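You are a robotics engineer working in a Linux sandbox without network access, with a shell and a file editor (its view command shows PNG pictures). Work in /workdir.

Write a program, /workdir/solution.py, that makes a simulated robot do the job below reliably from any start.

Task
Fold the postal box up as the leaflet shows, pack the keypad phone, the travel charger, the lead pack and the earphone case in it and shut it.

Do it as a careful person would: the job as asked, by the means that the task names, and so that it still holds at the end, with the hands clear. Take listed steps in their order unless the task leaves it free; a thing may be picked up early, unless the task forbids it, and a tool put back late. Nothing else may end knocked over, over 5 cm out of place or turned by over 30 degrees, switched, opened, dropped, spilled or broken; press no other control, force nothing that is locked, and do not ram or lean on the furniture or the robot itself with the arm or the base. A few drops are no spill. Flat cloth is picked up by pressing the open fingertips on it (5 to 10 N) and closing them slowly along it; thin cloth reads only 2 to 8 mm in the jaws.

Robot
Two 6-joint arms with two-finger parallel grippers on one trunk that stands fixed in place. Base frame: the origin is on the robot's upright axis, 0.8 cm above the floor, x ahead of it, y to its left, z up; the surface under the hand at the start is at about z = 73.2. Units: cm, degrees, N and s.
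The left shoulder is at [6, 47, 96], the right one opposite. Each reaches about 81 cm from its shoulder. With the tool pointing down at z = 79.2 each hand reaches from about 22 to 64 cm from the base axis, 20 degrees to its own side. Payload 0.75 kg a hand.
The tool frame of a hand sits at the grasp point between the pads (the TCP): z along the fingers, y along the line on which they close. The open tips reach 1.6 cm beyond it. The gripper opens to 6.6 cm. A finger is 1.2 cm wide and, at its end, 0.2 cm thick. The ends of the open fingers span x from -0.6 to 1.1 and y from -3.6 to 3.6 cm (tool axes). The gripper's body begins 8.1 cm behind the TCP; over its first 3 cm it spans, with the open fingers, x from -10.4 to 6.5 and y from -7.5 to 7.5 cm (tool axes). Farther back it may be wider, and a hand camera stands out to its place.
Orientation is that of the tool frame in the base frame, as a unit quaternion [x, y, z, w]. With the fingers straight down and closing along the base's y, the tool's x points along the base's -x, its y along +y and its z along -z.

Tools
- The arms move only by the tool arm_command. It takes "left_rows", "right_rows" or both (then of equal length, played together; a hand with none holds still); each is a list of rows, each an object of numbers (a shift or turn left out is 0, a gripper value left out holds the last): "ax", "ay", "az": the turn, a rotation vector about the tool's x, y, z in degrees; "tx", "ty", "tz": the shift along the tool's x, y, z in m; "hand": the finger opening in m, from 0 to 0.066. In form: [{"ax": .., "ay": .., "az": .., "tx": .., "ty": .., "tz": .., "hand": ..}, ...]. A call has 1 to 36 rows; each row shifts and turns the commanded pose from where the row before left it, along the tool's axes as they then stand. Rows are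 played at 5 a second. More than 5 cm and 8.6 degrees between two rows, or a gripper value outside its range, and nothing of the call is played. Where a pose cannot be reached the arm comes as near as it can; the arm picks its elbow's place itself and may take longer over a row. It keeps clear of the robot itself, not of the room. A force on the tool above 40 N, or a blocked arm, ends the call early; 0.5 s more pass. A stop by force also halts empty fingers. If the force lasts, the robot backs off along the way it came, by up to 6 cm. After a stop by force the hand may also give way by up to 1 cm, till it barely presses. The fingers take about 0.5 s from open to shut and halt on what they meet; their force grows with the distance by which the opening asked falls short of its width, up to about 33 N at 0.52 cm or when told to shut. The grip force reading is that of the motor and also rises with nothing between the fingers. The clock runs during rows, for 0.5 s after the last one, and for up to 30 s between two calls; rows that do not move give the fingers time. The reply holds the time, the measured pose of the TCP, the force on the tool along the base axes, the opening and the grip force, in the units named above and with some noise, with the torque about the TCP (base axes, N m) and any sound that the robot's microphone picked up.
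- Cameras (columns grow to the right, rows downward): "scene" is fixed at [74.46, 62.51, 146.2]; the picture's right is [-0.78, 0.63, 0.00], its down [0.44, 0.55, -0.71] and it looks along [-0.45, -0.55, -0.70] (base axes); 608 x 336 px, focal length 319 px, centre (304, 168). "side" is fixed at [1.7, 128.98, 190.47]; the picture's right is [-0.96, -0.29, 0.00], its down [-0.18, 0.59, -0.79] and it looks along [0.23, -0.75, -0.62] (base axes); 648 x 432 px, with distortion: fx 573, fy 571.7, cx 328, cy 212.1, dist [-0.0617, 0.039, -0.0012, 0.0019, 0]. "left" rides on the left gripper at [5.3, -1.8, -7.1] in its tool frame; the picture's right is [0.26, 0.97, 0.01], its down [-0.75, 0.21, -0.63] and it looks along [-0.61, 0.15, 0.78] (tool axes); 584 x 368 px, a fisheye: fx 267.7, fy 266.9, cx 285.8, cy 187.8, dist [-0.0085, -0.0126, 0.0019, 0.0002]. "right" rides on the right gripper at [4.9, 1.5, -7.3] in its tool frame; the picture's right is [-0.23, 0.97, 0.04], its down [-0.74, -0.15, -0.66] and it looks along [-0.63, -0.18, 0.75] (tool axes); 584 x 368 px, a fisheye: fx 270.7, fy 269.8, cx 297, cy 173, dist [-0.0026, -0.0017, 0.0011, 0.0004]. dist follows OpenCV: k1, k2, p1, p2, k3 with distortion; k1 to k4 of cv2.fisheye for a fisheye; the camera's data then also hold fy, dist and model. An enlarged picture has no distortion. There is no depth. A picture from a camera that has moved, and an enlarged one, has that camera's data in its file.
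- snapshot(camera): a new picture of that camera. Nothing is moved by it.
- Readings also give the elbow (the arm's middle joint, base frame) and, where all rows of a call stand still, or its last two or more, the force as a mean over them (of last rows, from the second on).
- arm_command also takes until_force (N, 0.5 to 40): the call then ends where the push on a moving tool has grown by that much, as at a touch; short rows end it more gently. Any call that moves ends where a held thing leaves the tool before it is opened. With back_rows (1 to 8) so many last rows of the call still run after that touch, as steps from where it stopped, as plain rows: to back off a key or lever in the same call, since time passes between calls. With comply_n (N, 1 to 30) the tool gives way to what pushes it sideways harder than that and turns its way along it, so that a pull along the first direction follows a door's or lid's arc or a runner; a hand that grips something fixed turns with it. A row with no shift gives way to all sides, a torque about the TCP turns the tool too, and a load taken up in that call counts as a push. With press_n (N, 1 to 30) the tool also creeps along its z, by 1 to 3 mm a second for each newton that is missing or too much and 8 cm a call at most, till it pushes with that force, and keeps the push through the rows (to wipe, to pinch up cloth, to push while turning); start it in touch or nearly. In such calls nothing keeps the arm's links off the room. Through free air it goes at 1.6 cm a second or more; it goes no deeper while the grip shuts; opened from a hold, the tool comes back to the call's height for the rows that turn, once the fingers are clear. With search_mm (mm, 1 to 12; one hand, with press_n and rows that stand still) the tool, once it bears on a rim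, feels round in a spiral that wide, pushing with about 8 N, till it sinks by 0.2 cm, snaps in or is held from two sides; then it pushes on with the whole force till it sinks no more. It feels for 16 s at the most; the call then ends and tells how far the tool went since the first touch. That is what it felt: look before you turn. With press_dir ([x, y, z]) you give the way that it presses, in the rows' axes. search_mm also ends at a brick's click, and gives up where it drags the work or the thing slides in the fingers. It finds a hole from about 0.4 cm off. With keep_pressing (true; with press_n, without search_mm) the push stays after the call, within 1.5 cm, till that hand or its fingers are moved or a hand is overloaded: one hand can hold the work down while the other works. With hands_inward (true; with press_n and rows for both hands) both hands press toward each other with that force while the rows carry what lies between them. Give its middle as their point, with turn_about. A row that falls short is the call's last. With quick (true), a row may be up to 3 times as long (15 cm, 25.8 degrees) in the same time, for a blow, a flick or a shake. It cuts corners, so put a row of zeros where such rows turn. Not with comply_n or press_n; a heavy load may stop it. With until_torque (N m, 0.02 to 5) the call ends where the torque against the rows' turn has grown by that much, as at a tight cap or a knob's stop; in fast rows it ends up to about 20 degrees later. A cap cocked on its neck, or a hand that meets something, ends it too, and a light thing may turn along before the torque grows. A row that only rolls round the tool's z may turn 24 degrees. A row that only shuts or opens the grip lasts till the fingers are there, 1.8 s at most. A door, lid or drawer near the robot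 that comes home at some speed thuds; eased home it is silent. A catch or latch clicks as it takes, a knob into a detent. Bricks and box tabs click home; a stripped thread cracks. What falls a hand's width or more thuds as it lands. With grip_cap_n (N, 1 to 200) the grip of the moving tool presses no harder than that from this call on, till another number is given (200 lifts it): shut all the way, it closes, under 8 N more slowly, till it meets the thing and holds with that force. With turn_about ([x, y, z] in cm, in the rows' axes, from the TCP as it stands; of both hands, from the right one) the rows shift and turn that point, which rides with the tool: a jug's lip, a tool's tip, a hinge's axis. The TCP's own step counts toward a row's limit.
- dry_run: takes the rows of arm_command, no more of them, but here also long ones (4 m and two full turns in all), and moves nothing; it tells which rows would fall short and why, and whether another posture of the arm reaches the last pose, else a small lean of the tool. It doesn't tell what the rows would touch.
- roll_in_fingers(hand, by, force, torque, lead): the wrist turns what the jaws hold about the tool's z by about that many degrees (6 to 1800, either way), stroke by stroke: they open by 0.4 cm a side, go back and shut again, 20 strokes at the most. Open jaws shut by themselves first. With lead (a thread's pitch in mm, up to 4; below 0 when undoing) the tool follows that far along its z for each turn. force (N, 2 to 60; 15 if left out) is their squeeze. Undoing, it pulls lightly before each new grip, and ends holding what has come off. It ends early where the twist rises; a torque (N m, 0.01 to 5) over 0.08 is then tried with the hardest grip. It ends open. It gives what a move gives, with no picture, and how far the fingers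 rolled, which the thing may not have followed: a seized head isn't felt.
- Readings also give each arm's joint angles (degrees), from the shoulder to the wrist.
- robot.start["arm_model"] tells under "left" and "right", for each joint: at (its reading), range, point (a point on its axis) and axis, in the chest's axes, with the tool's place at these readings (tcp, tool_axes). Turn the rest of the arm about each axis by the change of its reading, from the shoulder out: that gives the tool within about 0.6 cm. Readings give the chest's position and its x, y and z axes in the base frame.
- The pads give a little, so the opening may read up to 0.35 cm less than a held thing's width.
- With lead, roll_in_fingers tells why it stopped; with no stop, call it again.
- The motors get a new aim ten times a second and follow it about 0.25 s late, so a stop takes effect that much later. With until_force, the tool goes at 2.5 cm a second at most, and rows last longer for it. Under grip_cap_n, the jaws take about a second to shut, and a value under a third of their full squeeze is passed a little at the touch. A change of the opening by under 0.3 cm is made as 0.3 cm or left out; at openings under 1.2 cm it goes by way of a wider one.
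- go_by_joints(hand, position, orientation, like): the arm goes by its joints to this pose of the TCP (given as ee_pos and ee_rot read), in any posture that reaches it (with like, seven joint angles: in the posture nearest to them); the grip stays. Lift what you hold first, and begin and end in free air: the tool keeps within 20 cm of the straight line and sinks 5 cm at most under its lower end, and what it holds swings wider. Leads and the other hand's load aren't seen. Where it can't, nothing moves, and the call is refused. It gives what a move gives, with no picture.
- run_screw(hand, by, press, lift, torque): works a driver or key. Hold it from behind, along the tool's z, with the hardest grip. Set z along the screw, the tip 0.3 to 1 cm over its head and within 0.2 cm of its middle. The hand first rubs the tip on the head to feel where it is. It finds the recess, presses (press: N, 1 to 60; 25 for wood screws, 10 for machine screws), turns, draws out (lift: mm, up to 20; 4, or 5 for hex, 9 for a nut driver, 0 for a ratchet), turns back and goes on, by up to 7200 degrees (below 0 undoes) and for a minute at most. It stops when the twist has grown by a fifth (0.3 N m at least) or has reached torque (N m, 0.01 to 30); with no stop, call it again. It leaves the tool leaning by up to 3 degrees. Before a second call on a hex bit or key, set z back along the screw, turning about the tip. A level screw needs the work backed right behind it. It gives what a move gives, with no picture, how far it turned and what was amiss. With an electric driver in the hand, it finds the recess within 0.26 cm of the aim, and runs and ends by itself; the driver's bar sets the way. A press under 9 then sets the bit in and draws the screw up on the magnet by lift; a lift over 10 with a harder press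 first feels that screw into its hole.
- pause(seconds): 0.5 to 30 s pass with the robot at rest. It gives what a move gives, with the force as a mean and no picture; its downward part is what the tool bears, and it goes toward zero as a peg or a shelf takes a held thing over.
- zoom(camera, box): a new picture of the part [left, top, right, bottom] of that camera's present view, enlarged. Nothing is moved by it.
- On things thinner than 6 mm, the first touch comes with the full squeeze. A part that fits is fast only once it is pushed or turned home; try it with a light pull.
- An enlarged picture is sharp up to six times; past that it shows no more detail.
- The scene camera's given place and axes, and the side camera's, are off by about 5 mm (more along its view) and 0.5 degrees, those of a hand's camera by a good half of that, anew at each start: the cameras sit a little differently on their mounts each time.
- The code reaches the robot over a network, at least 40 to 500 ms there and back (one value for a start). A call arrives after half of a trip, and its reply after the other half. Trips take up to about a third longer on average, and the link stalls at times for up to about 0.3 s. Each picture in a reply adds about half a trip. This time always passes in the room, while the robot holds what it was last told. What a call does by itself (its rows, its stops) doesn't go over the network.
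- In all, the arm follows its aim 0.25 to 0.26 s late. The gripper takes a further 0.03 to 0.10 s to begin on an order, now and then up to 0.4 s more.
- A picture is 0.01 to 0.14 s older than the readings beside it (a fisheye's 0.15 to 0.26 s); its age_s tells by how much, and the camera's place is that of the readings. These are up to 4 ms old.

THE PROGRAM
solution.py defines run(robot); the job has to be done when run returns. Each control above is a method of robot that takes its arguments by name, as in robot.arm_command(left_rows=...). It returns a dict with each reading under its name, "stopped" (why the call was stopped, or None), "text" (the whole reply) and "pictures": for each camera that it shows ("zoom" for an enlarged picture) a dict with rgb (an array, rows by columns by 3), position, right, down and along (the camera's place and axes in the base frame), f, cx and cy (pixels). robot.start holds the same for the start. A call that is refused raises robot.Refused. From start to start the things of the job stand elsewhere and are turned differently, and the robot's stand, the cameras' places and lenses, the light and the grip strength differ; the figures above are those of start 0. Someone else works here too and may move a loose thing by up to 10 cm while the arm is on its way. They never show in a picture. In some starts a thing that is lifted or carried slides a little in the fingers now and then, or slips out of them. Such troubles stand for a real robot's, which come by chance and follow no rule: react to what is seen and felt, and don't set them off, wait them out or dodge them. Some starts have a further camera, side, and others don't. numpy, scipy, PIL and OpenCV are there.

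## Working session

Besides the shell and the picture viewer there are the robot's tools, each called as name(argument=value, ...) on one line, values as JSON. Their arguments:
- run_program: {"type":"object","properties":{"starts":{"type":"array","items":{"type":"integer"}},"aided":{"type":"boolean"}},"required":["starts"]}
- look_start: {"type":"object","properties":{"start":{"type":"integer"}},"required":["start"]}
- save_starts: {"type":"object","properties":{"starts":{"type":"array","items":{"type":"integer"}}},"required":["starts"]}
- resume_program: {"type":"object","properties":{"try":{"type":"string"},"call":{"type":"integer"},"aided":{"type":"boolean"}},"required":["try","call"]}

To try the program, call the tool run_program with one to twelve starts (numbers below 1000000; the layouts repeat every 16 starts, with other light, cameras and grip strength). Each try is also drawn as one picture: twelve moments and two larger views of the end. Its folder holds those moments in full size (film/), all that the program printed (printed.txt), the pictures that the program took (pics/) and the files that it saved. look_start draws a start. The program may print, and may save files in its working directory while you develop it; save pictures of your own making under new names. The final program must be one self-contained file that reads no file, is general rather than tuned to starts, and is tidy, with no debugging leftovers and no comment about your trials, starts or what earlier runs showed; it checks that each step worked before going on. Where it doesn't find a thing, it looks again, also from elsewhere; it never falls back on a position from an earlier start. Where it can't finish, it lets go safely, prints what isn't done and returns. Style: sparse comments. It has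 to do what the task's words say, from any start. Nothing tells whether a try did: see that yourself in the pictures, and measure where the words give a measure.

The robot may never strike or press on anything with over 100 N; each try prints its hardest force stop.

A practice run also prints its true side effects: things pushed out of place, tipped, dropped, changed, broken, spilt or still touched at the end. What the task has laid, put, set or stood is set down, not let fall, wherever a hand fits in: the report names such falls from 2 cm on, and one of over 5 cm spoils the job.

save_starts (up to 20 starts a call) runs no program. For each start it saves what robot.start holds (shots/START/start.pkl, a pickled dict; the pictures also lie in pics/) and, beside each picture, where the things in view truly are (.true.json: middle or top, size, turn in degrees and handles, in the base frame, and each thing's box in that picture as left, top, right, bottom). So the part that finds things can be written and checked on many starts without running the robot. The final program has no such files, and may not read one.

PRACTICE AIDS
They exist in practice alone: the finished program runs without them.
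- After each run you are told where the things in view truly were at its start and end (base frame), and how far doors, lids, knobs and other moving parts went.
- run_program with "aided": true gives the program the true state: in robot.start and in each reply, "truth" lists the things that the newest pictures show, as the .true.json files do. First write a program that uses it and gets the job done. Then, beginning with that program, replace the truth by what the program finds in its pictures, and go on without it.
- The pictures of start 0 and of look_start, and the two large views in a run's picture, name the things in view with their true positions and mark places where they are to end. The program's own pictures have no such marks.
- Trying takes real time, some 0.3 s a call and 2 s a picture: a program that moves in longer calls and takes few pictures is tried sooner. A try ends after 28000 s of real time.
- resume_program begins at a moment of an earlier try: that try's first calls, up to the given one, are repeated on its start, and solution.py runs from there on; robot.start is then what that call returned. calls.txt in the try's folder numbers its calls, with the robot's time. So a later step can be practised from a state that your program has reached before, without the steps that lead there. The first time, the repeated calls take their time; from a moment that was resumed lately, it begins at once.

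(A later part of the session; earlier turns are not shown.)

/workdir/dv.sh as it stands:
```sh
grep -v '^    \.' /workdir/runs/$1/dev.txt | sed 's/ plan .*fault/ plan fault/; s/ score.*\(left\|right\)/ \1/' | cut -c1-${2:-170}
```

```bash
cd /workdir; cat src/f_sight.py src/h_watch.py src/x_dev.py src/x_job.py
```

```text
CARD_TINT = np.array([1.19, 1.0, 0.7])


class Stand:
    """A camera that is fixed in the room."""

    SPREAD = np.array([0.5, 0.5, 1.0, 0.009, 0.009, 0.009])

    def __init__(self, start, side):
        self.side, self.view = side, View(start['pictures'][side])
        self.errors, self.gains = np.zeros(6), np.ones(3)

    def camera_pose(self, q, errors):
        return self.view.T @ twist(errors)


class Sight(View):
    """A picture, with where the arms were in it."""

    def __init__(self, pic, camera, arms, opening=None):
        super().__init__(pic)
        self.camera, self.q = camera, None
        self.open = np.zeros((self.h, self.w), np.float32)
        self.open[3:-3, 3:-3] = 1
        balls = [np.c_[arm.balls(arm.q, arm.opening)][-13 * (arm is camera):] for arm in arms]
        self.balls = np.vstack(balls) + (0, 0, 0, 0.6)
        if camera in arms:
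            self.q = camera.kin.inverse(self.T @ inv(camera.camera))
            cv2.circle(self.open, (self.w // 2, self.h // 2), int(0.485 * self.w) + 100, 0, 200)
            for finger in fingers(opening or camera.opening):
                outline = cv2.convexHull(np.int32(self.pixels(finger, camera.camera @ twist(camera.errors[12:]))))
                cv2.fillConvexPoly(self.open, outline, 0)
                cv2.polylines(self.open, [outline], True, 0, 24)
        self.develop()

    def develop(self):
        self.T = self.camera.camera_pose(self.q, self.camera.errors)
        self.colour = cv2.GaussianBlur(np.float32(self.rgb * self.camera.gains), (0, 0), 0.7)
        red, green, blue = cv2.split(cv2.GaussianBlur(self.colour, (0, 0), 1.0))
        self.card = np.clip(20 * (red - blue) / (red + green + blue + 30) - 1.1, 0, 1) * (red < 1.7 * green) * (red > green)
        self.tone = self.colour[..., 0] - 0.5 * self.colour[..., 2]
        self.pale = np.float32(self.colour.min(2) > min(20 + 1.7 * np.percentile(green[self.open > 0], 15), 150)) * (1 - self.card)

    def softened(self, mask, size, at):
        return cv2.GaussianBlur(mask * self.open, (0, 0), size * self.f[0] / norm(self.T[:3, 3] - at))

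    def sees(self, pts, solids):
        eye = self.T[:3, 3]
        rays, far = unit(pts - eye), norm(pts - eye)
        centres = self.balls[:, :3] - eye
        along = np.clip(rays @ centres.T, 0, far[:, None])
        behind_arm = (norm(centres) ** 2 - along * (2 * rays @ centres.T - along) < self.balls[:, 3] ** 2).any(1)
        return (sample(self.open, self.pixels(pts)) > 0.99) & ~behind_arm & ~blocked(solids, eye, rays, far - 0.45)

    def edges(self, box, others, reach, bent=None, chosen=slice(None)):
        """Seeks the card's outline and its dark cut edges within reach of where they should be."""
        index = np.arange(len(EDGES.panel))[chosen]
        frames, eye = (box.place @ stacked(box.panels(bent)))[EDGES.panel[index]], self.T[:3, 3]
        pts, normal, fluted = carried(frames, EDGES.point[index]), frames[:, :3, 2], EDGES.fluted[index]
        way = carried(frames, EDGES.point[index] + EDGES.way[index]) - pts
        ray, out = unit(pts - eye), np.cross(way, normal)
        across = unit(np.cross(way, ray))
        face, band = -(ray * normal).sum(1), -(ray * out).sum(1)
        across *= np.where((across * out).sum(1) < 0, -1, 1)[:, None]
        lift = HALF * np.sign(face) * np.where(band < 0, 1, fluted - 1.0)
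        scale, slabs = self.f[0] / norm(pts - eye), box.solids(bent, box.place)
        beyond = pts + across * np.maximum(0.45, 3.5 / scale)[:, None]
        outline = ~blocked(slabs, eye, unit(beyond - eye), 999)
        width = 2 * HALF * abs((across * normal).sum(1)) * scale * (band > 0)
        raised = EDGES.cut[index] & (pts[:, 2] > box.place[2, 3] + 1.2)
        due = (outline | raised | fluted & (width > 0.8)) & self.sees(pts + normal * HALF * np.sign(face)[:, None], slabs + others)
        if not due.any():
            return None
        index, lift, pts, normal, way, across, scale, outline, width = (
            a[due] for a in (index, lift, pts, normal, way, across, scale, outline, width))
        pts = pts + normal * lift[:, None]
        px = self.pixels(pts)
        tangent, outward = self.pixels(pts + 0.2 * way) - px, unit(self.pixels(pts + 0.1 * across) - px)[:, None]
        steps = np.linspace(-1, 1, 31)
        span = np.maximum(reach * scale, 2.5)[:, None, None] * outward
        line, side = px[:, None] + span * steps[:, None], (1.5 + width / 2)[:, None, None] * outward
        inner, middle, outer = (sum(sample(self.tone, line + k * side + t * tangent[:, None]) for t in (-1, 0, 1)) for k in (-1, 0, 1))
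        within, without = (sample(self.card, line + k * (side + 2 * outward)) for k in (-1, 1))
        strength = np.where(outline[:, None], abs(inner - outer), 1.3 * (abs(inner - middle) + abs(outer - middle))) / (inner.max(1)[:, None] + 30)
        rows, peaks = np.arange(len(px)), (strength >= np.roll(strength, 1, 1)) & (strength > np.roll(strength, -1, 1))
        merit = strength * peaks * within * np.where(outline[:, None], 1 - 0.7 * without, without) * (1 - 0.5 * steps ** 2)
        best = merit[:, 1:-1].argmax(1) + 1
        before, top, after = (strength[rows, best + k] for k in (-1, 0, 1))
        step = steps[best] + np.clip((after - before) / np.maximum(2 * top - before - after, 1e-6), -1, 1) / 30
        spot = px + span[:, 0] * step[:, None]
        plane = unit(np.cross(self.rays(spot, np.eye(4)), self.rays(spot + unit(tangent), np.eye(4))))
        return SimpleNamespace(sight=self, panel=EDGES.panel[index], point=EDGES.point[index] + lift[:, None] * Z, plane=plane,
                               found=merit[rows, best] > 0.14, due=np.where(outline, 0.5, 0.3), blur=np.hypot(0.6 / scale, 0.03 + reach / 8), px=px, spot=spot)

    def spot(self, name, on_edge, level, top, solids):
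        """Whole patches of a thing's colour and size, each with a weight."""
        size, marks = np.take(ITEMS[name][0], (0, 2, 1) if on_edge else (0, 1, 2)), ITEMS[name][1]
        eye, found = self.T[:3, 3], []
        px = np.argwhere(marks(*cv2.split(self.colour), self.pale) & (self.open > 0))[:, ::-1]
        pts = self.on_plane(np.vstack([px, (0, 0)]), level)
        for hull in clumps(pts[outside_by(top, pts) < 1, :2], 0.5):
            raised = np.float32(hull + (eye[:2] - hull) * 0.85 * size[2] / (eye[2] - level))
            area, foot = cv2.intersectConvexConvex(hull, raised) if len(hull) > 3 else (0, None)
            if area > 0.5 * size[0] * size[1]:
                place, length, width = enclosing(foot, level)
                misfit = max(abs(length / size[0] - 1), abs(width / size[1] - 1))
                around = vec(*(hull + 0.3 * unit(hull - hull.mean(0))).T, level + 0.8)
                if misfit < 0.27 + 0.2 * on_edge and area > 0.7 * length * width and self.sees(around, solids).mean() > 0.87:
                    weight = self.f[0] * (eye[2] - level) ** 4 / norm(eye - place[:3, 3]) ** 5 / max(misfit, 0.15)
                    found.append((weight, Item(name, place, (length, width, size[2]))))
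        return found


class Watcher(Planner):
    """Finds the box in the pictures and keeps track of it."""

    JITTER = np.repeat((0.04, 0.0008), 3)

    def __init__(self, robot):
        super().__init__(robot)
        self.stands = [Stand(robot.start, name) for name in robot.start['pictures'] if name not in SIDES]

    def snap(self, camera):
        return Sight(self.robot.snapshot(camera=camera.side)['pictures'][camera.side], camera, self.arms)

    def enlarge(self, stand, pts):
        view = stand.view
        px = view.pixels(pts, stand.camera_pose(None, stand.errors))
        low = np.clip(px.min(0) - 10, 0, (view.w - 60, view.h - 40))
        high = np.clip(px.max(0) + 10, low + (60, 40), (view.w, view.h))
        reply = self.robot.zoom(camera=stand.side, box=[int(v) for v in (*low, *high)])
        return Sight(reply['pictures']['zoom'], stand, self.arms)

    def matches(self, sights, reach, *more):
        others = [PLATFORM] + self.fixtures + self.things()
        return [match for match in (sight.edges(self.box, others, reach, *more) for sight in sights) if match]

    def guesses(self, sights, far, yaws):
        """For each range of turns, the place where the box covers the most card."""
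        start, pts = self.box.place, carried(stacked(self.box.panels())[FACES.panel], FACES.point)
        masks, middle = [sight.softened(sight.card, 0.6, start[:3, 3]) for sight in sights], shift(*pts.mean(0)[:2])

        def place(p):
            return shift(p.dx, p.dy) @ start @ middle @ turn(Z, p.yaw) @ inv(middle)

        def cost(p):
            return -100 * sum(sample(mask, sight.pixels(apply(place(p), pts))).mean(1) for sight, mask in zip(sights, masks))

        return [place(self.search(cost, dict(dx=(-far, 0, far), dy=(-far, 0, far), yaw=yaw), 18, 30)) for yaw in yaws]

    def fit(self, sights, spreads, reaches, chosen=slice(None)):
        """Adjusts the box's place, creases and cameras, each within its spread, till the edges lie on those seen."""
        box = self.box
        spreads = {**spreads, **dict.fromkeys(sights, self.JITTER)}
        state = {'place': np.r_[box.place[:3, 3], heading(box.place)], **box.angles, **dict.fromkeys(sights, np.zeros(6)),
                 **{camera: camera.errors for camera in self.arms + self.stands}}
        ends = np.cumsum([np.size(spread) for spread in spreads.values()])
        slots = {key: np.arange(end - np.size(spread), end).reshape(np.shape(spread)) for (key, spread), end in zip(spreads.items(), ends)}
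        x = np.zeros(ends[-1])
        for camera in set(self.arms + self.stands) & set(spreads):
            x[slots[camera]], state[camera] = camera.errors / spreads[camera], 0

        def value(key, x):
            return state[key] + x[..., slots[key]] * spreads[key] if key in slots else state[key]

        def place(x):
            return pose(rot(Z, value('place', x)[..., 3]), value('place', x)[..., :3])

        def misses(match, x):
            sight = match.sight
            eye = sight.camera.camera_pose(sight.q, value(sight.camera, x)) @ twist(value(sight, x))
            frames = (inv(eye) @ place(x))[..., None, :, :] @ stacked(panel_poses({name: value(name, x) for name in PANELS}))
            return (carried(frames[:, match.panel], match.point) * match.plane).sum(-1) * match.found / match.blur

        for reach in reaches:
            parts = []
            for match in self.matches(sights, reach, None, chosen):
                used = np.hstack([slots[key] for key in ('place', *PANELS, match.sight, match.sight.camera) if key in slots])
                miss = misses(match, np.vstack([x, x + 0.002 * np.eye(len(x))[used]]))
                parts.append((used, x[used], miss[0], (miss[1:] - miss[0]) / 0.002))
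            for loose in (4, 2, 1, 1):
                known, pull = np.eye(len(x)), x.copy()
                for used, then, miss, slope in parts:
                    miss = miss + (x[used] - then) @ slope
                    weighted = slope * 0.3 / (1 + (miss / loose / 2) ** 2) ** 2
                    known[np.ix_(used, used)] += weighted @ slope.T
                    pull[used] += weighted @ miss
                x = x - np.linalg.solve(known, pull)
            box.place = place(x)
            box.angles = {name: float(value(name, x)) for name in PANELS}
            for sight in sights:
                sight.camera.errors = value(sight.camera, x)
                sight.T = sight.camera.camera_pose(sight.q, sight.camera.errors) @ twist(value(sight, x))
        doubt = np.sqrt(np.diag(np.linalg.inv(known)))
        return {key: doubt[slot] * spreads[key] for key, slot in slots.items()}

    def agreement(self, sights, chosen=slice(None)):
        return np.concatenate([np.zeros(10)] + [match.found for match in self.matches(sights, 0.25, None, chosen)]).mean()

    def follow(self, sights, chosen):
        """Finds the box's place by the chosen edges, also where it has been moved."""
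        def attempt(place):
            self.box.place = place
            self.fit(sights, {'place': np.array([2, 2, 0.001, 5])}, (1.6, 1.6, 1, 0.6, 0.4), chosen)
            return self.agreement(sights, chosen), self.box.place

        tried = [attempt(self.box.place)]
        if tried[0][0] < 0.55:
            tried += [attempt(place) for place in self.guesses(sights, 12, [(yaw - 12, yaw, yaw + 12) for yaw in (-24, 0, 24)])]
        self.box.place = max(tried, key=lambda entry: entry[0] + 0.08 * (entry is tried[0]))[1]

    def scan(self, sights, loose):
        """Tries the loose creases through their ranges."""
        def bent(angles):
            return {name: angle for group, angle in zip(loose, angles) for name in group.names}

        def merit(angles, reach):
            return sum((match.found - match.due).sum() for match in self.matches(sights, reach, bent(angles)))

        reach = 0.9 if 'lid' in loose[-1].names else 0.4
        rough = sorted(product(*(np.arange(group.low, group.high + 1, 7.0) for group in loose)), key=lambda angles: -merit(angles, reach))
        fine = [np.add(near, step) for near in rough[:4] for step in product((-2.3, 0, 2.3), repeat=len(loose))]
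        self.box.angles.update(bent(max(fine, key=lambda angles: merit(angles, 0.3))))

    def measure(self, sights, loose):
        """Brings the box up to date; tells whether the loose panels were seen well."""
        names = {name for group in loose for name in group.names}
        moved = np.array([bool(lineage(name) & names) for name in PANELS])[EDGES.panel]
        self.follow(sights, ~moved)
        if loose:
            self.scan(sights, loose)
        spreads = {name: 8.0 if name in names else 3.0 for name, angle in self.box.angles.items() if name in names or angle}
        before = self.box.angles
        doubt = self.fit(sights, {'place': np.array([1, 1, 0.001, 3]), **spreads}, (0.5, 0.35, 0.25))
        self.box.angles.update({name: before[name] for name in spreads if name not in names})
        return self.agreement(sights) > 0.55 and (not loose or doubt[loose[0].names[0]] < 2.5 and self.agreement(sights, moved) > 0.5)
import pickle
LOG=[]
def _slim(r): return {**r,'pictures':{k:{a:b for a,b in v.items() if a!='rgb'} for k,v in r.get('pictures',{}).items()}}
class Rec:
    def __init__(s,robot):
        s.r=robot; s.start=robot.start; s.Refused=robot.Refused; s.n=0; s.truth={}
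        LOG.append(('start',{},_slim(robot.start),0))
    def __getattr__(s,name):
        def f(**kw):
            s.n+=1
            r=getattr(s.r,name)(**kw)
            LOG.append((name,kw,_slim(r),s.n))
            if name=='arm_command':
                s.truth={}
                for l in r['text'].split('\n'):
                    if 'short by' in l or 'thud' in l or 'crack' in l: print('  TEXT',s.n,l[:10],l[-90:])
            s.truth.update({t['name']:t for t in r.get('truth',[])})
            return r
        return f
    def save(s):
        pickle.dump(LOG,open('log.pkl','wb'))
import json, time, traceback, glob
def show(p): return ' '.join(f'{k.replace("hold_","h")}={v:.1f}' if k!='arm' else v.side for k,v in vars(p).items())
def tname(k):
    n=k.replace('postal box ','').replace('lid ','').replace('wall top','rim').replace(' wall','')
    if n.startswith('left '): n=n[5:]+'-'
    if n.startswith('right '): n=n[6:]+'+'
    return n
class _P(pickle.Pickler):
    def persistent_id(s,o):
        if isinstance(o,type) and globals().get(o.__name__) is o and o.__module__==Rec.__module__: return o.__name__
class _U(pickle.Unpickler):
    def persistent_load(s,n): return globals()[n]
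STEPS='survey raise_sides turn_in_ears roll_front_wall fold_lid_edges raise_back_wall pack shut_lid'.split()
class Dev(Job):
    walls=[];verbose=1;watch=();off=np.eye(4);step='survey'
    def dump(s,name):
        r=s.robot;s.n=r.n;s.robot=None;rep=s.reply;s.reply={k:v for k,v in rep.items() if k!='pictures'}
        for c in s.stands: c.view.rgb=None
        for a in s.arms: a.picture=dict(a.picture,rgb=a.picture['rgb'].shape)
        _P(open(name+'.ck','wb')).dump(s.__dict__);s.robot=r;s.fill()
    def fill(s):
        for a in s.arms: a.picture['rgb']=np.zeros(a.picture['rgb'],np.uint8)
    def ck(s,name):
        s.dump(str(s.robot.n));print('CK',s.robot.n,name,'t=%.0f'%s.reply['clock'],flush=True)
    @classmethod
    def load(c,robot,f):
        s=c.__new__(c);s.__dict__=_U(open('/workdir/runs/'+f+'.ck','rb')).load();s.robot=robot;robot.n=s.n
        for a in s.arms:
            if not hasattr(a,'picture'): a.picture=dict(json.load(open('/workdir/runs/073_'+f[4:].split('/')[0]+'/pics/000_%s.json'%a.side)),rgb=(368,584,3))
        s.fill()
        return s
    def attempt(s,work,move):
        s.ck(type(move).__name__+' '+(getattr(move,'name','') or move.item.name)+' '+str(getattr(move,'to','')));super().attempt(work,move)
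    def prepare(s,move):
        p=super().prepare(move);print(' plan',show(p));return p
    def place_for(s,move):
        T,p=super().place_for(move);print(' place',s.box.place[:2,3].round(1),heading(s.box.place).round(),'->',T[:2,3].round(1),heading(T).round(),'fault %.1f'%p.fault);return T,p
    def transfer(s,p,item,target,*a):
        print(' transfer',s.robot.n,item.name,item.place[:2,3].round(1),'->',target[:2,3].round(1),show(p));super().transfer(p,item,target,*a)
    def locate(s,name):
        n=s.robot.n;it=super().locate(name);t=s.robot.truth.get(name)
        if t: print('  item',s.robot.n,name,'calls',s.robot.n-n,'err',(apply(s.off,t['centre'])-it.place[:3,3])[:2].round(1),round(wrap(heading(it.place)-90-t['yaw'],180)),(it.size[1::-1]-t['size'][:2]).round(1),'box',apply(inv(s.box.place),it.place[:3,3])[:2].round(1),'tilt',t['tilt'])
        return it
    def tangles(s,T): return {tname(t['name']):t['now'] for t in T if 'now' in t and t['name'].startswith('postal')}
    def tplace(s):
        b=s.robot.truth.get('postal box');return b and [s.off@shift(*b['centre'])@turn(Z,b['yaw']),b['tilt']]
    def survey(s):
        super().survey();T=s.tplace()
        if T: s.off=s.box.place@inv(T[0]);print('survey',s.robot.n,(s.box.place-T[0])[:3,3].round(2))
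    def note(s,arm,stage,more=0):
        A=s.tangles(s.reply.get('truth',[]));e=s.box.place[:3,:3].T@(arm.pose[:3,3]-arm.goal[:3,3]);T=s.tplace()
        bb=' box %s %d %s'%((inv(s.box.place)@T[0])[:3,3].round(1),round(heading(inv(s.box.place)@T[0])),T[1]) if T else ''
        print('    .',s.robot.n,' '.join('%s %.0f/%.0f'%(k,v,A.get(k,np.nan)) for k,v in (stage.bent or {}).items()),'flap %.0f'%A.get('flap',np.nan) if s.step=='shut_lid' else '','e',e.round(1),'w',arm.opening,'m%.1f'%more,bb,'CLICK'*bool(s.heard and s.step=='roll_front_wall'))
    def look(s,loose=()):
        s.loose=loose;s.dump('look%d'%s.robot.n);super().look(loose)
    def measure(s,sights,loose):
        ok=super().measure(sights,loose);A=s.tangles(s.robot.truth.values());T=s.tplace();E=s.box.angles
        D=inv(s.box.place)@T[0] if T else np.eye(4)
        bad=[k for k in A if abs(A[k]-E[k])>4]
        print('  look',s.robot.n,s.box.place[:2,3].round(1),heading(s.box.place).round(),'d%.2f'%norm(D[:2,3]),'ag%.2f'%s.agreement(sights),'' if ok else 'UNSURE',' '.join('%s=%.0f/%.0f'%(k,E[k],A.get(k,np.nan))+'!'*(k in bad) for k in dict.fromkeys([*(n for g in loose for n in g.names),*bad])))
        return ok
    def go(s,last='shut_lid'):
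        for s.step in STEPS[STEPS.index(s.step):STEPS.index(last)+1]:
            getattr(s,s.step)();print('DONE',s.step,s.robot.n,'t=%.0f'%s.reply['clock'],' '.join('%s=%.0f'%kv for kv in s.box.angles.items() if kv[1]))
def run(robot):
    import sys
    robot=Rec(robot);so=sys.stdout;sys.stdout=open('dev.txt','w')
    try: main(robot)
    except Exception: traceback.print_exc(limit=-2,file=so);traceback.print_exc(limit=-4,file=sys.stdout)
    finally: robot.save();sys.stdout.close();sys.stdout=so
```

```bash
cd /workdir; cat src/h_x_survey.py src/h_y_handle.py; cat nt.sh dq.sh; ls runs | tail -15
```

```text
TENT_WIDTH, TENT_DEPTH, TENT_HEIGHT = 42.4, 19.3, 26.5


class Surveyor(Watcher):
    """Gets to know the table, and uses the flat blank as a target for measuring the arms' and cameras' errors."""

    def balance(self, sights, pts, tint, ranks):
        """Takes the colour cast out of each camera by the darker or the brighter of these points."""
        for camera in {sight.camera for sight in sights}:
            seen = np.vstack([sample(sight.rgb, sight.pixels(pts))[sight.sees(pts, [PLATFORM])]
                              for sight in sights if sight.camera is camera])
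            if len(seen) > 40:
                low, high = np.percentile(seen.sum(1), ranks)
                gains = tint / (np.median(seen[(seen.sum(1) >= low) & (seen.sum(1) <= high)], 0) + 1)
                camera.gains = gains / gains.mean()
        for sight in sights:
            sight.develop()

    def calibrate(self, sights, reaches):
        self.fit(sights, {'place': np.array([5, 5, 2, 10]), **{sight.camera: sight.camera.SPREAD for sight in sights}}, reaches)
        self.table = self.box.place[2, 3] - HALF
        return self.agreement(sights)

    def find_blank(self, sights):
        def attempt(place):
            self.box.place = place
            for sight in sights:
                sight.camera.errors = 0 * sight.camera.SPREAD
            self.balance(sights, apply(place, FACES.point), CARD_TINT, (40, 85))
            return self.calibrate(sights, (4, 4, 3, 2, 1.5, 1, 0.6, 0.4))

        self.box = Box(shift(42, 0, self.table))
        self.balance(sights, block(np.arange(28, 62, 2), np.arange(-48, 49, 2), [self.table]), np.array([0.97, 1, 1.03]), (10, 40))
        return attempt(max(self.guesses(sights, 25, [(yaw - 50, yaw, yaw + 50) for yaw in range(0, 360, 90)]), key=attempt))

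    def find_leaflet(self, sights):
        """The leaflet is a white tent that stands on the dark mat."""
        across = np.linspace(-0.48, 0.48, 15) * TENT_WIDTH
        face = np.array([(t * TENT_DEPTH / 2, y, t * TENT_HEIGHT) for t in (0.03, 0.1, 0.3, 0.6) for y in across])
        around = np.vstack([block((-1, -3), across, [0]), block((0, 2, 4), np.r_[across[[0, -1]] * 1.1, across[[0, -1]] * 1.2], [0])])
        masks = [sight.softened(2 * sight.pale + sight.card - 1, 0.7, (60, 0, self.table)) for sight in sights]

        def place(p):
            return shift(p.x, p.y, self.table) @ turn(Z, p.yaw)

        def cost(p):
            return sum(sign * sample(mask, sight.pixels(apply(place(p), pts))).sum(1)
                       for sight, mask in zip(sights, masks) for sign, pts in ((-1, face), (1.5, around)))

        foot = place(min((self.search(cost, dict(x=(45, 62, 85), y=(-30, 0, 30), yaw=(-40, 0, 40))) for _ in range(3)), key=lambda p: p.score))
        self.fixtures = [prism(rectangle(inset, TENT_DEPTH - inset, -TENT_WIDTH / 2, TENT_WIDTH / 2), -1, top * TENT_HEIGHT) @ inv(foot)
                         for inset, top in ((0, 0.3), (2.9, 0.63), (6, 1))]

    def plan_view(self, sights, masks):
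        """For each square centimetre of the table's plane, the share of the pictures in which a mask holds."""
        grid = block(np.arange(110), np.arange(-80, 80), [self.table])
        seen = np.array([sight.sees(grid, self.fixtures + [PLATFORM]) for sight in sights])
        marked = np.array([sample(mask, sight.pixels(grid)) for sight, mask in zip(sights, masks)])
        return grid, np.float32((marked * seen).sum(0) / (seen.sum(0) + 0.1))

    def find_top(self, sights):
        """The table has a wooden rim round its mat, and the room's wall at its right end."""
        grid, wood = self.plan_view(sights, [sight.card for sight in sights])
        wood = cv2.GaussianBlur((wood * (distance(self.box.solids(None, self.box.place), grid) > 1)).reshape(110, -1).T, (0, 0), 1.5)
        along = np.linspace(-0.48, 0.48, 40)
        ring = np.vstack([block((-0.5, 0.5), along, [0]), block(along[::2], (-0.5, 0.5), [0])])

        def line(p, ring, margin):
            return apply(shift(p.x, p.y) @ turn(Z, p.yaw), ring * vec(p.depth + margin, p.width + margin, 0)[..., None, :])[..., :2]

        def cost(p):
            return (sample(wood, line(p, ring, -11) - grid[0, :2]) - sample(wood, line(p, ring, -2) - grid[0, :2])).sum(1)

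        ranges = dict(x=(40, 58, 75), y=(-20, 0, 20), yaw=(-25, 0, 25), depth=(62, 70, 78), width=(108, 120, 132))
        best = min((self.search(cost, ranges, 50) for _ in range(4)), key=lambda p: p.score)
        self.top = line(best, vec(*rectangle(-0.5, 0.5, -0.5, 0.5).T, 0), 0)
        self.walls = [prism(line(best, vec(*rectangle(-2, 2, -2, -0.5).T, 0), 0), 0, 300)]

    def find_item(self, name, sights, on_edge=False):
        """Notes the thing where most of these pictures agree that it lies."""
        others = self.things(self.items.get(name))
        found = [(weight, item) for sight in sights for weight, item in sight.spot(name, on_edge, self.table, self.top, self.scenery())
                 if name != 'travel charger' or distance(others, item.place[:3, 3]) > 0]

        def support(entry):
            return entry[0] + sum(weight for weight, item in found if gap(item.place, entry[1].place)[0] < 1.5)

        if found:
            self.items[name] = max(found, key=support)[1]
        return bool(found)

    def find_clutter(self, sights):
        grid, taken = self.plan_view(sights, [sight.card + sight.pale for sight in sights])
        known = self.fixtures + self.things() + self.box.solids(None, self.box.place)
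        for hull in clumps(grid[(taken > 0.7) & (distance(known, grid) > 4) & (outside_by(self.top, grid) < -4), :2], 1):
            place, length, width = enclosing(hull, self.table)
            if width > 3:
                self.fixtures.append(prism(rectangle(-length, length, -width, width) / 2, -1, 12) @ inv(place))

    def viewpoints(self, arm, target, near, far, slant=52, count=1000):
        """Free poses, as joint angles, from which the hand's camera has the target just beyond the fingers."""
        draw = self.random.uniform
        R = rot(Z, draw(-180, 180, count)) @ rot(X, slant * draw(0, 1, count) ** 0.7) @ rot(Z, draw(-180, 180, count)) @ DOWN
        T = pose(R, target + draw(-3, 3, (count, 3)) * (1, 1, 0)) @ shift(z=-draw(near, far, count)) @ turn(X, draw(-24, -8, count)) @ inv(arm.camera)
        cost, q = self.hand_cost(arm, T, WIDE, self.box.solids(None, self.box.place), room=4)
        other, balls = self.other(arm), arm.balls(q, WIDE)
        cost += self.crowding(balls, other.balls(other.aim, other.opening)) + short_of(-T[:, 2, 2], 0.45)
        cost += short_of(distance(self.fixtures + [PLATFORM], balls[0][:, :-7]) - balls[1][:-7], 3).max(1)
        return q[cost == 0]

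    def look_from(self, arm, q):
        with suppress(Failed):
            self.travel(arm, arm.true_pose(q), WIDE, rest=2)
        return self.snap(arm)

    def tour(self, arm, count=12):
        """Pictures of the blank with the joints in as many different positions as may be."""
        options = self.viewpoints(arm, apply(self.box.place, 7.5 * Y) + 8 * arm.sign * Y, 24, 36)
        chosen, sights = [arm.aim], []
        for _ in range(count):
            chosen.append(options[norm((options[:, None] - chosen) / options.std(0)).min(1).argmax()])
        while len(chosen) > 1:
            chosen = sorted(chosen[1:], key=lambda q: gap(arm.goal, arm.true_pose(q))[1] + np.abs(q - arm.aim).max())
            sights.append(self.look_from(arm, chosen[0]))
        self.park(arm)
        return sights

    def peek(self, pts, near, far, slant=52):
        """A picture by a free hand, from where the fewest of these points are hidden."""
        def hidden(option):
            arm, q = option
            sights[arm].T = arm.camera_pose(q)
            return 0.001 * np.abs(q - arm.aim).max() - sights[arm].sees(pts, hiding).mean()

        sights, hiding = {arm: Sight(arm.picture, arm, self.arms, WIDE) for arm in self.arms if not arm.engaged}, self.scenery()
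        options = [(arm, q) for arm in sights for q in self.viewpoints(arm, pts.mean(0), near, far, slant)[:15]]
        return [self.look_from(*min(options, key=hidden))] if options else []

    def overview(self):
        return [self.snap(camera) for camera in self.stands + self.arms]

    def close_ups(self):
        corners = apply(self.box.place, self.box.corners())
        return [self.enlarge(stand, np.vstack([corners, corners + 5 * Z])) for stand in self.stands]

    def survey(self):
        sights = [Sight(self.robot.start['pictures'][camera.side], camera, self.arms) for camera in self.stands + self.arms]
        for _ in range(3):
            self.find_blank(sights)
            self.find_leaflet(sights)
            self.find_top(sights)
            for arm in self.arms:
                self.park(arm)
            first = self.close_ups() + self.overview()
            self.find_blank(first)
            toured = [sight for arm in self.arms for sight in self.tour(arm)]
            sights = self.overview()
            self.balance(first + toured + sights, apply(self.box.place, FACES.point), CARD_TINT, (40, 85))
            self.calibrate(first + toured + sights, (2.5, 2, 1.5, 1, 0.6, 0.4, 0.25))
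            if min(map(self.agreement, (first, toured, sights))) > 0.65:
                break
        else:
            raise Failed('the blank is not to be found')
        self.find_top(toured + sights)
        for name in ITEMS:
            if not self.find_item(name, toured + sights):
                self.locate(name)
        self.find_clutter(toured + sights)

    def look(self, loose=()):
        sights = self.close_ups() + [self.snap(arm) for arm in self.arms]
        wanted = EDGES.panel == list(PANELS).index(loose[0].names[0] if loose else 'front')
        for _ in range(3):
            if self.measure(sights, loose):
                return
            frames = (self.box.place @ stacked(self.box.panels()))[EDGES.panel[wanted]]
            sights += self.peek(carried(frames, EDGES.point[wanted]), 18, 30) or self.overview()
        if self.agreement(sights) < 0.4:
            raise Failed('the box does not look as it should')

    def locate(self, name):
        """Looks at a thing from close above, and all over the table where it is not there."""
        def found(sights):
            return self.find_item(name, sights) or attempt > 2 and self.find_item(name, sights, True)

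        for attempt in range(10):
            if name in self.items and found(self.peek(self.items[name].corners(1), 20, 29, 20 + 4 * attempt)):
                return self.items[name]
            if attempt == 1:
                for arm in self.arms:
                    self.park(arm)
            if not found(self.overview()) and attempt:
                found(self.peek(block((35, 55), np.add((-8, 8), (35, -35, 12, -12)[attempt % 4]), [self.table]), 28, 38))
        raise Failed(f'the {name} is not to be found')


FREE = np.zeros(6)


class Handler(Surveyor):
    """Brings a hand to its work, and takes the things from one place to another."""

    def hover(self, arm, T, opening):
        self.travel(arm, self.box.place @ T @ shift(z=-7), opening)

    def descend(self, arm, T, short=1.2):
        self.move(arm, self.box.place @ T @ shift(z=-short))
        self.settle(arm)
        self.move(arm, self.box.place @ T, step=short / 3)
        arm.engaged = True

    def press(self, arm, T, force):
        self.hover(arm, T, 0)
        self.descend(arm, T)
        self.move(arm, arm.goal, wrench(-min(force, 18) * Z, TIP_Z * arm.goal[:3, 2]))
        if force > 18:
            most = min(26 / norm(arm.force), 4.9 / arm.give(arm.aim, arm.push)[1], force / 18)
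            self.move(arm, arm.goal, arm.push * max(most, 0.9))

    def withdraw(self, arm):
        if not arm.engaged:
            return
        if arm.push.any():
            self.move(arm, arm.goal, FREE)
        self.move(arm, arm.goal @ shift(z=[-1.5, -7]), step=1.6)
        arm.engaged, arm.bias = False, FREE

    def pick(self, p, item):
        arm = p.arm
        T = item.place @ Put.grip(p)
        self.travel(arm, T @ shift(3, 0, -11), WIDE, rest=2)
        if not self.find_item(item.name, [self.snap(arm)], item.on_edge) or gap(item.place, self.items[item.name].place)[0] > 1.2:
            raise Failed(f'the {item.name} has moved')
        self.move(arm, shift(z=6) @ T)
        self.descend(arm, inv(self.box.place) @ shift(z=item.size[2] - 1.3) @ T, 1.8)
        if (arm.pose - arm.goal)[2, 3] > 0.55:
            raise Failed(f'the fingers do not get round the {item.name}')
        self.move(arm, T, step=0.4)
        self.jaws(arm, 0, rest=5, grip_cap_n=9)
        if abs(arm.opening - item.size[1]) > 1.3:
            raise Failed(f'the {item.name} is not in the jaws')
        arm.load = self.items[item.name] = item

    def flight(self, arm, target, grip):
        """The hand's poses on the lowest easy way of its load, bowed round what stands high and turning either way."""
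        item, t = arm.load, np.linspace(0, 1, 25)
        straight = np.array([blend(item.place, target, share) for share in t])
        card, panels = apply(self.box.place, self.box.points()), self.box.solids(None, self.box.place)

        def way(bow, extra):
            places = shift(bow * sin(180 * t)) @ straight @ turn(Z, extra * t)
            off, tops = outside_by(item.outline(), apply(inv(places), card)), card[:, 2] - self.table
            heights = np.maximum(np.where(off < 3.5, tops + 1.3, 3.3), np.where(off < 9, tops - 5, 0)).max(1)
            poses = shift(z=heights) @ places @ grip
            cost, q = self.hand_cost(arm, poses, WIDE, panels, room=1, but=item)
            cost += short_of(-outside_by(self.top, places[:, :3, 3]), 4) + 0.05 * heights
            return cost.max() + 0.003 * np.abs(np.diff(q, axis=0)).sum(), poses

        return min((way(*option) for option in product((0, -5, -10, -16, 5, 10), (0, 360, -360))), key=lambda entry: entry[0])[1]

    def fly(self, arm, target, grip):
        self.move(arm, self.flight(arm, target, grip), step=1.6, angle=7)
        self.settle(arm)
        arm.load.place = target
        if arm.opening < 1:
            raise Failed(f'the {arm.load.name} has slipped out')

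    def transfer(self, p, item, target, boxed=False):
        """Takes a thing to a target; one in the box goes with the box if that is moved meanwhile."""
        arm, grip, slot = p.arm, Put.grip(p), inv(self.box.place) @ target
        self.park(self.other(arm))
        try:
            self.pick(p, item)
            self.move(arm, shift(z=0.8) @ arm.goal, step=0.4)
            self.fly(arm, target, grip)
            if boxed:
                self.look()
                target = self.box.place @ slot
                if gap(item.place, target)[0] > 0.5:
                    self.fly(arm, target, grip)
            self.move(arm, shift(z=[2.5, 0.6]) @ target @ grip, step=1)
            self.settle(arm, 0.2, 1)
            self.move(arm, shift(z=-0.1) @ target @ grip, step=0.25)
            self.jaws(arm, arm.opening + 0.7, rest=2)
        finally:
            if arm.load:
                spot = arm.pose @ inv(grip)
                item.place = shift(*spot[:2, 3], self.table) @ turn(Z, heading(spot))
            self.let_go(arm)

    def let_go(self, arm):
        """Sets down what the hand still holds, and lifts the fingers clear."""
        held, arm.load = arm.load and arm.asked == 0 and arm.opening > 1, None
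        if held:
            self.move(arm, shift(z=self.table + 2.2 - arm.goal[2, 3]) @ arm.goal, step=0.5)
        if arm.engaged:
            self.jaws(arm, arm.asked or arm.opening + 1, grip_cap_n=200)
            self.move(arm, shift(z=[2.5, 8]) @ arm.goal, step=1.2)
        arm.engaged, arm.bias = False, FREE

    def in_reach(self, item):
        return self.by_either(lambda arm, p: self.hand_cost(arm, item.place @ Put.grip(p), WIDE, [], but=item)[0], Put.ranges).fault < 0.7

    def set_aside(self, name, taken):
        """Moves a thing away from the points that the work will take up; one that cannot be grasped slides under the fingertips."""
        item, card = self.locate(name), apply(self.box.place, self.box.points())
        radius, others, grasped = item.size[0] / 2, self.things(item) + self.fixtures, self.in_reach(item)

        def place(p, share=1.0):
            return shift(share * p.dx, share * p.dy) @ item.place @ turn(Z, grasped * p.yaw)

        def touch(p):
            return Put.grip(p) if grasped else hand(shift(z=item.size[2]) @ turn(Z, p.way) @ turn(X, p.lean), p.slant)

        def free(T, pts):
            middle = T[:, :3, 3]
            return np.min([norm(middle[:, None, :2] - pts[:, :2]).min(1) - 2, distance(others, middle), -outside_by(self.top, middle)], 0)

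        def cost(arm, p):
            hands = [(item.place @ touch(p), WIDE * grasped), (place(p) @ touch(p), 0), (place(p) @ Put.grip(p), WIDE)]
            total = sum(self.hand_cost(arm, T, opening, self.box.solids(), self.box.place, but=item)[0] for T, opening in hands)
            total += 0.2 * short_of(59, norm((place(p)[:, :3, 3] - arm.kin.shoulder)[:, :2]))
            total += 0 if grasped else sum(short_of(free(place(p, share), card), radius - 1) for share in (0.3, 0.65))
            return total + short_of(free(place(p), np.vstack([card, *taken])), radius + 3)

        ranges = dict(yaw=(-90, 0, 90), **Put.ranges, **({} if grasped else dict(way=(-270, 0, 270), lean=(-40, 0, 40), slant=(-62, 0, 62))))
        p = self.by_either(cost, dict(dx=(-30, 0, 30), dy=(-40, 0, 40), **ranges), 35)
        if p.fault > 3:
            return False
        if grasped:
            self.transfer(p, item, place(p))
        else:
            self.press(p.arm, inv(self.box.place) @ item.place @ touch(p), 4)
            self.move(p.arm, place(p) @ touch(p), step=0.8)
            self.withdraw(p.arm)
            item.place = place(p)
        return True
awk -v a=$2 -v b=$3 '/^ plan/{pl=$0} ($1=="."||$1=="look") && $2>=a && $2<=b {if(pl!=""){print pl;pl=""} print}' /workdir/runs/$1/dev.txt | tr -s ' ' | cut -c1-${4:-200}
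bash /workdir/dv.sh $1 ${2:-150} | grep -v '^  look [0-9]* \[[^]]*\] [-0-9.]* d0.[0123]. ag0.[789].  *$' | grep -v '^ plan fault=0.[0-4]' | sed 's/^  look \([0-9]*\) \[[^]]*\] [-0-9.]* d0.[0123]. ag0.[789]. / L\1/; s/ front ear.=[-0-9]*\/[-0-9na]* back ear.=[-0-9]*\/[-0-9na]*$//; s/ along=.*fault/ f/; s/ (the readings are.*//; s/; the commanded.*//' | tr -s ' ' | awk '/^ L/{printf "%s",$0;next}{printf "\n%s",$0}END{print ""}'
073_start28
074_start18
074_start22
074_start28
075_start18
075_start22
075_start28
076_start22
076_start28
077_start22
078_start28
079_start28
081_start32
081_start34
081_start39
```

```bash
cd /workdir; bash nt.sh 081_start39 457 640 180; echo; bash dq.sh 081_start34 200 | sed -n '/DONE turn_in/,$p' | head -20
```

```text
 plan along=1.8 pitch=29.9 lean=-28.0 last_lean=-3.4 spin=0.0 hx=1.7 hy=-2.5 hturn=91.7 hlean=2.7 hpitch=-27.8 fault=0.0 score=0.3 right
 look 457 [41.5 -5. ] -175.0 d0.14 ag0.90 side-=92/92
 plan along=1.0 pitch=25.6 lean=-32.4 last_lean=-13.4 spin=0.0 hx=6.5 hy=-10.1 hturn=-69.0 hlean=-16.6 hpitch=-17.0 fault=0.7 score=0.9 left
 look 470 [41.3 -4.3] -176.0 d0.06 ag0.86 front ear+=89/62! side+=91/82!
 . 475 e [1.7 4.4 2. ] w 6.61 m0.0 box [ 1.2 1.1 -0. ] -8 0 
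 . 476 front 0/0 rim 37/0 inner 13/-0 e [2.6 4.5 1.9] w 6.61 m0.0 box [ 1.2 1.1 -0. ] -8 0 
 . 477 e [-0.3 0.2 0.8] w 6.61 m0.0 box [ 1.1 1. -0. ] -8 0 
 look 481 [40.3 -5.3] 177.0 d0.04 ag0.89 UNSURE rim=2/0 front=-1/0 front ear+=89/65! side+=91/82!
 look 485 [40.3 -5.3] 177.0 d0.05 ag0.88 rim=3/0 front=-2/0 front ear+=89/65! side+=91/82!
 . 490 e [2.2 5.1 1.4] w 6.61 m0.0 box [ 2.1 1.4 -0. ] -12 0 
 . 491 front 0/0 rim 37/0 inner 13/-0 e [3. 4.8 0.9] w 6.61 m0.0 box [ 2.2 1.1 -0. ] -12 0 
 . 492 e [-0.1 0. 0. ] w 6.61 m0.0 box [ 2.2 1.1 -0. ] -12 0 
 look 496 [38.1 -6.3] 164.0 d0.13 ag0.73 rim=1/0 front=-1/0 front ear+=89/64! side+=91/82!
 . 501 e [2.4 5.3 0.4] w 6.58 m0.0 box [ 0.1 0.1 -0. ] 0 0 
 . 502 front 0/0 rim 37/0 inner 13/-0 e [2.4 5.3 2.4] w 6.61 m0.0 box [ 0.1 0.1 -0. ] 0 0 
 . 503 e [-2. 0.9 10.9] w 6.61 m0.0 box [ 0.1 0.1 -0. ] 0 0 
 look 507 [38.1 -6.3] 165.0 d0.13 ag0.73 rim=1/0 front=-0/0 front ear+=89/64! side+=91/82!
 . 512 e [2.4 5.1 0.4] w 6.53 m0.0 box [ 0.2 -0.2 -0. ] -1 0 
 . 513 front 0/0 rim 37/0 inner 13/-0 e [2.5 5.2 3.8] w 6.61 m0.0 box [ 0.2 -0.2 -0. ] -1 0 
 . 514 e [-1.8 0.7 12. ] w 6.61 m0.0 box [ 0.1 -0.2 -0. ] 0 0 
 look 518 [38.2 -6.1] 164.0 d0.05 ag0.74 rim=0/0 front=-0/0 front ear+=89/64! side+=91/82!
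 . 523 e [2.7 5.1 0.4] w 6.58 m0.0 box [ 0. 0. -0.] 0 0 
 . 524 front 0/0 rim 37/0 inner 13/-0 e [2.8 4.9 3.9] w 6.61 m0.0 box [ 0. 0. -0.] 0 0 
 . 525 e [-1.6 0.6 13.8] w 6.61 m0.0 box [ 0. 0. -0.] 0 0 
 look 529 [38.2 -6.1] 165.0 d0.09 ag0.74 rim=0/0 front=-0/0 front ear+=89/65! side+=91/82!
 look 536 [38.2 -6.2] 165.0 d0.11 ag0.71 rim=1/0 front=-1/0 front ear+=89/68! side+=91/82!
 plan along=-5.0 pitch=-6.5 lean=-28.6 last_lean=-13.0 spin=0.0 hx=-5.5 hy=-10.4 hturn=84.3 hlean=-4.4 hpitch=27.8 fault=0.8 score=1.1 left
 look 546 [40. -3.7] 164.0 d0.06 ag0.75 rim=2/0 front=-0/0 front ear+=89/68! side+=91/82!
 plan along=-1.4 pitch=-22.3 lean=-27.4 last_lean=-16.5 spin=0.0 hx=-3.4 hy=-10.0 hturn=270.0 hlean=13.7 hpitch=-39.0 fault=0.9 score=1.4 left
 look 558 [39.9 -3.9] 164.0 d0.11 ag0.75 front ear-=86/75! front ear+=89/68! side+=91/82!
 . 563 e [ 0.4 0.1 -0. ] w 6.61 m0.0 box [ 0.1 0.1 -0. ] 0 0 
 . 564 front 0/0 rim 37/0 inner 13/-0 e [2.6 4.7 0.1] w 6.61 m0.0 box [-0.4 0.4 -0. ] 3 0 
 . 565 e [ 0. -0.1 0. ] w 6.61 m0.0 box [-0.4 0.4 -0. ] 3 0 
 look 569 [40.3 -4.4] 167.0 d0.07 ag0.80 rim=1/0 front=-1/0 front ear-=86/73! front ear+=89/68! side+=91/82!
 . 572 e [0.9 1.1 0. ] w 6.61 m0.0 box [-0.7 0.9 -0. ] 4 0 
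 . 573 front 0/0 rim 37/0 inner 13/0 e [3.1 4.8 0. ] w 6.61 m0.0 box [-1.3 1.1 -0. ] 7 0 
 . 574 e [ 0.1 -0. 0.1] w 6.61 m0.0 box [-1.3 1.2 -0. ] 7 0 
 look 578 [41.3 -5.8] 174.0 d0.10 ag0.84 rim=1/0 front=-1/0 front ear-=86/68! front ear+=89/68! side+=91/82!
 . 583 e [ 0.4 0.3 -0. ] w 6.61 m0.0 box [-0.1 0.3 -0. ] 0 0 
 . 584 front 0/-0 rim 37/24 inner 13/44 e [0.4 1.6 1. ] w 6.61 m0.0 box [-0.2 0.4 -0. ] 1 0 
 . 585 e [-0.1 0.1 0.2] w 6.61 m0.0 box [-0.2 0.4 -0. ] 1 0 
 look 589 [41.6 -6.2] 175.0 d0.10 ag0.85 rim=24/5! front=-1/-0 inner=0/19! front ear-=86/68! front ear+=89/69! side+=91/82!
 . 594 front 0/-0 rim 24/8 inner 8/24 e [ 0.1 -0.1 -0.2] w 6.61 m0.0 box [ 0.1 0.1 -0. ] 0 0 
 . 595 front 0/-0 rim 39/13 inner 13/36 e [ 0.1 -0.2 -0.4] w 6.61 m0.5 box [ 0.1 0.1 -0. ] 0 0 
 . 596 front 0/-0 rim 58/20 inner 13/50 e [ 0.1 -0.2 -0.3] w 6.61 m1.1 box [ 0.1 0.1 -0. ] 0 0 
 . 597 front 0/-0 rim 73/21 inner 12/55 e [-0. -0.7 -0.3] w 6.58 m1.4 box [ 0.1 0.1 -0. ] 0 0 
 . 598 front 0/-0 rim 73/21 inner 12/56 e [-0. -0.6 -0.3] w 6.58 m2.3 box [ 0.1 0.2 -0. ] 0 0 
 . 599 front 0/-0 rim 73/21 inner 12/56 e [-0. -0.6 -0.3] w 6.55 m3.1 box [ 0.1 0.2 -0. ] 0 0 
 . 600 front 0/-0 rim 35/9 inner 0/30 e [ 0.3 0.2 -0.2] w 6.61 m0.0 box [-0. 0.1 -0. ] 0 0 
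 look 608 [41.7 -6.3] 176.0 d0.07 ag0.82 rim=36/8! front=-1/0 front ear-=86/67! inner=0/29! front ear+=89/69! side+=91/82!
 plan along=-1.6 pitch=-17.8 lean=-31.0 last_lean=2.3 spin=0.0 hx=-1.4 hy=1.8 hturn=96.3 hlean=-1.2 hpitch=23.4 fault=0.0 score=0.1 left
 look 619 [41.6 -6.3] 176.0 d0.03 ag0.85 inner=0/29! rim=36/8! front ear+=89/69! side+=91/82! front ear-=86/67!
 . 624 front 5/4 rim 36/10 inner 4/32 e [-0. -0.2 -0.1] w 6.61 m0.0 box [ 0. 0.1 -0. ] 0 0 
 . 625 front 8/7 rim 43/14 inner 13/42 e [-0.1 -0.2 -0. ] w 6.61 m0.3 box [ 0. 0.1 -0. ] 0 0 
 . 626 front 6/5 rim 66/20 inner 12/61 e [-0.1 -0.1 0.1] w 6.61 m0.6 box [ 0. 0.1 -0. ] 0 0 
 . 627 front 4/2 rim 88/22 inner 12/81 e [-0.1 -0.1 0.1] w 5.39 m0.7 box [ 0. 0.1 -0. ] 0 0 
 . 628 front 3/3 rim 110/22 inner 11/102 e [-0.1 0. 0.2] w 3.62 m0.9 box [ 0. 0.1 -0. ] 0 0 
 . 629 front 2/-0 rim 131/20 inner 11/123 e [-0.1 -0.1 0. ] w 3.16 m0.9 box [ 0. 0.1 -0. ] 0 0 
 . 630 front 1/-0 rim 147/20 inner 10/138 e [-0.1 -0.2 0. ] w 3.16 m1.1 box [ 0. 0.1 -0. ] 0 0 
 . 631 front 0/0 rim 79/9 inner 0/75 e [ 0. -0. -0.3] w 6.55 m0.0 box [ 0. 0.1 -0. ] 0 0 
 look 638 [41.6 -6.3] 176.0 d0.18 ag0.82 rim=82/9! front=-5/1! front ear+=89/80! inner=0/71! side+=91/82! front ear-=86/80!

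DONE turn_in_ears 525 t=743 side+=90 front ear+=85 back ear+=88 side-=91 front ear-=87 back ear-=89
CK 525 Hem front 85 t=743
 place [41.1 1.5] 173.0 -> [ 42.3 -15.8] -148.0 fault 0.7
 plan fault=0.8 left L549UNSURE rim=0/0 front=0/-0 L553 rim=1/0 front=-0/-0
 TEXT 558 left hand arm can: row 5 (row 5: the arm would meet the other arm; short by 0.5 cm and 4.0 degrees) L563 rim=1/0 front=-0/-0
 TEXT 568 left hand arm can: row 4 (row 4: the arm would meet the other arm; short by 1.3 cm and 1.0 degrees)
 TEXT 569 left hand arm can: row 1 (row 1: the arm would meet the other arm; short by 1.6 cm and 1.0 degrees) L574 rim=-0/0 front=1/-0
trying again: stopped in row 8 (left hand): the force on the tool passed its limit at 40 N L585 rim=-0/0 front=0/-0
CK 585 Hem front 85 t=820
 plan fault=0.5 left L607 rim=0/0 front=-0/-0 L618 rim=2/0 front=-1/-0 L629 rim=24/8! front=-1/-0 inner=0/17!
trying again: stopped in row 3 (left hand): the force on the tool passed its limit at 40 N L643 rim=22/6! front=-1/-0 inner=0/16!
CK 643 Hem front 156 t=892 L655 inner=0/16! rim=22/6! L675 rim=77/14! front=-1/1 inner=0/66!
CK 675 Roll front 89 t=932 L687 inner=0/66! rim=77/14! L698 front=19/20 inner=-1/65! rim=77/14! L732 front=38/56! inner=-12/43! rim=84/12! front ear+=90/85!
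CK 732 Roll front 89 t=1010
 place [ 38.7 -10.6] 172.0 -> [38.6 2.8] 175.0 fault 0.1 L742 front ear+=90/85! inner=-12/43! front=38/52! rim=84/12! L756 front ear+=90/86! inner=-12/43! front=38/50! rim=84/12! front ear-=90/86!
 look 768 [38.9 2.2] 175.0 d0.36 ag0.65 inner=-12/43! rim=84/12! front=38/50! front ear+=90/86! front ear-=90/86!
 look 802 [38.2 -0.9] 175.0 d0.15 ag0.52 UNSURE front=52/55 inner=-26/38! rim=84/11! front ear+=90/85! side-=89/73! side+=89/73!
 look 804 [38.3 -1. ] 175.0 d0.09 ag0.51 UNSURE front=44/54! inner=-12/38! front ear+=90/85! side-=89/73! rim=84/11! side+=89/73!
 look 806 [38.2 -0.9] 175.0 d0.13 ag0.52 UNSURE front=48/54! inner=-3/38! side-=89/73! side+=89/73! rim=84/11!
CK 808 Roll front 89 t=1146
```

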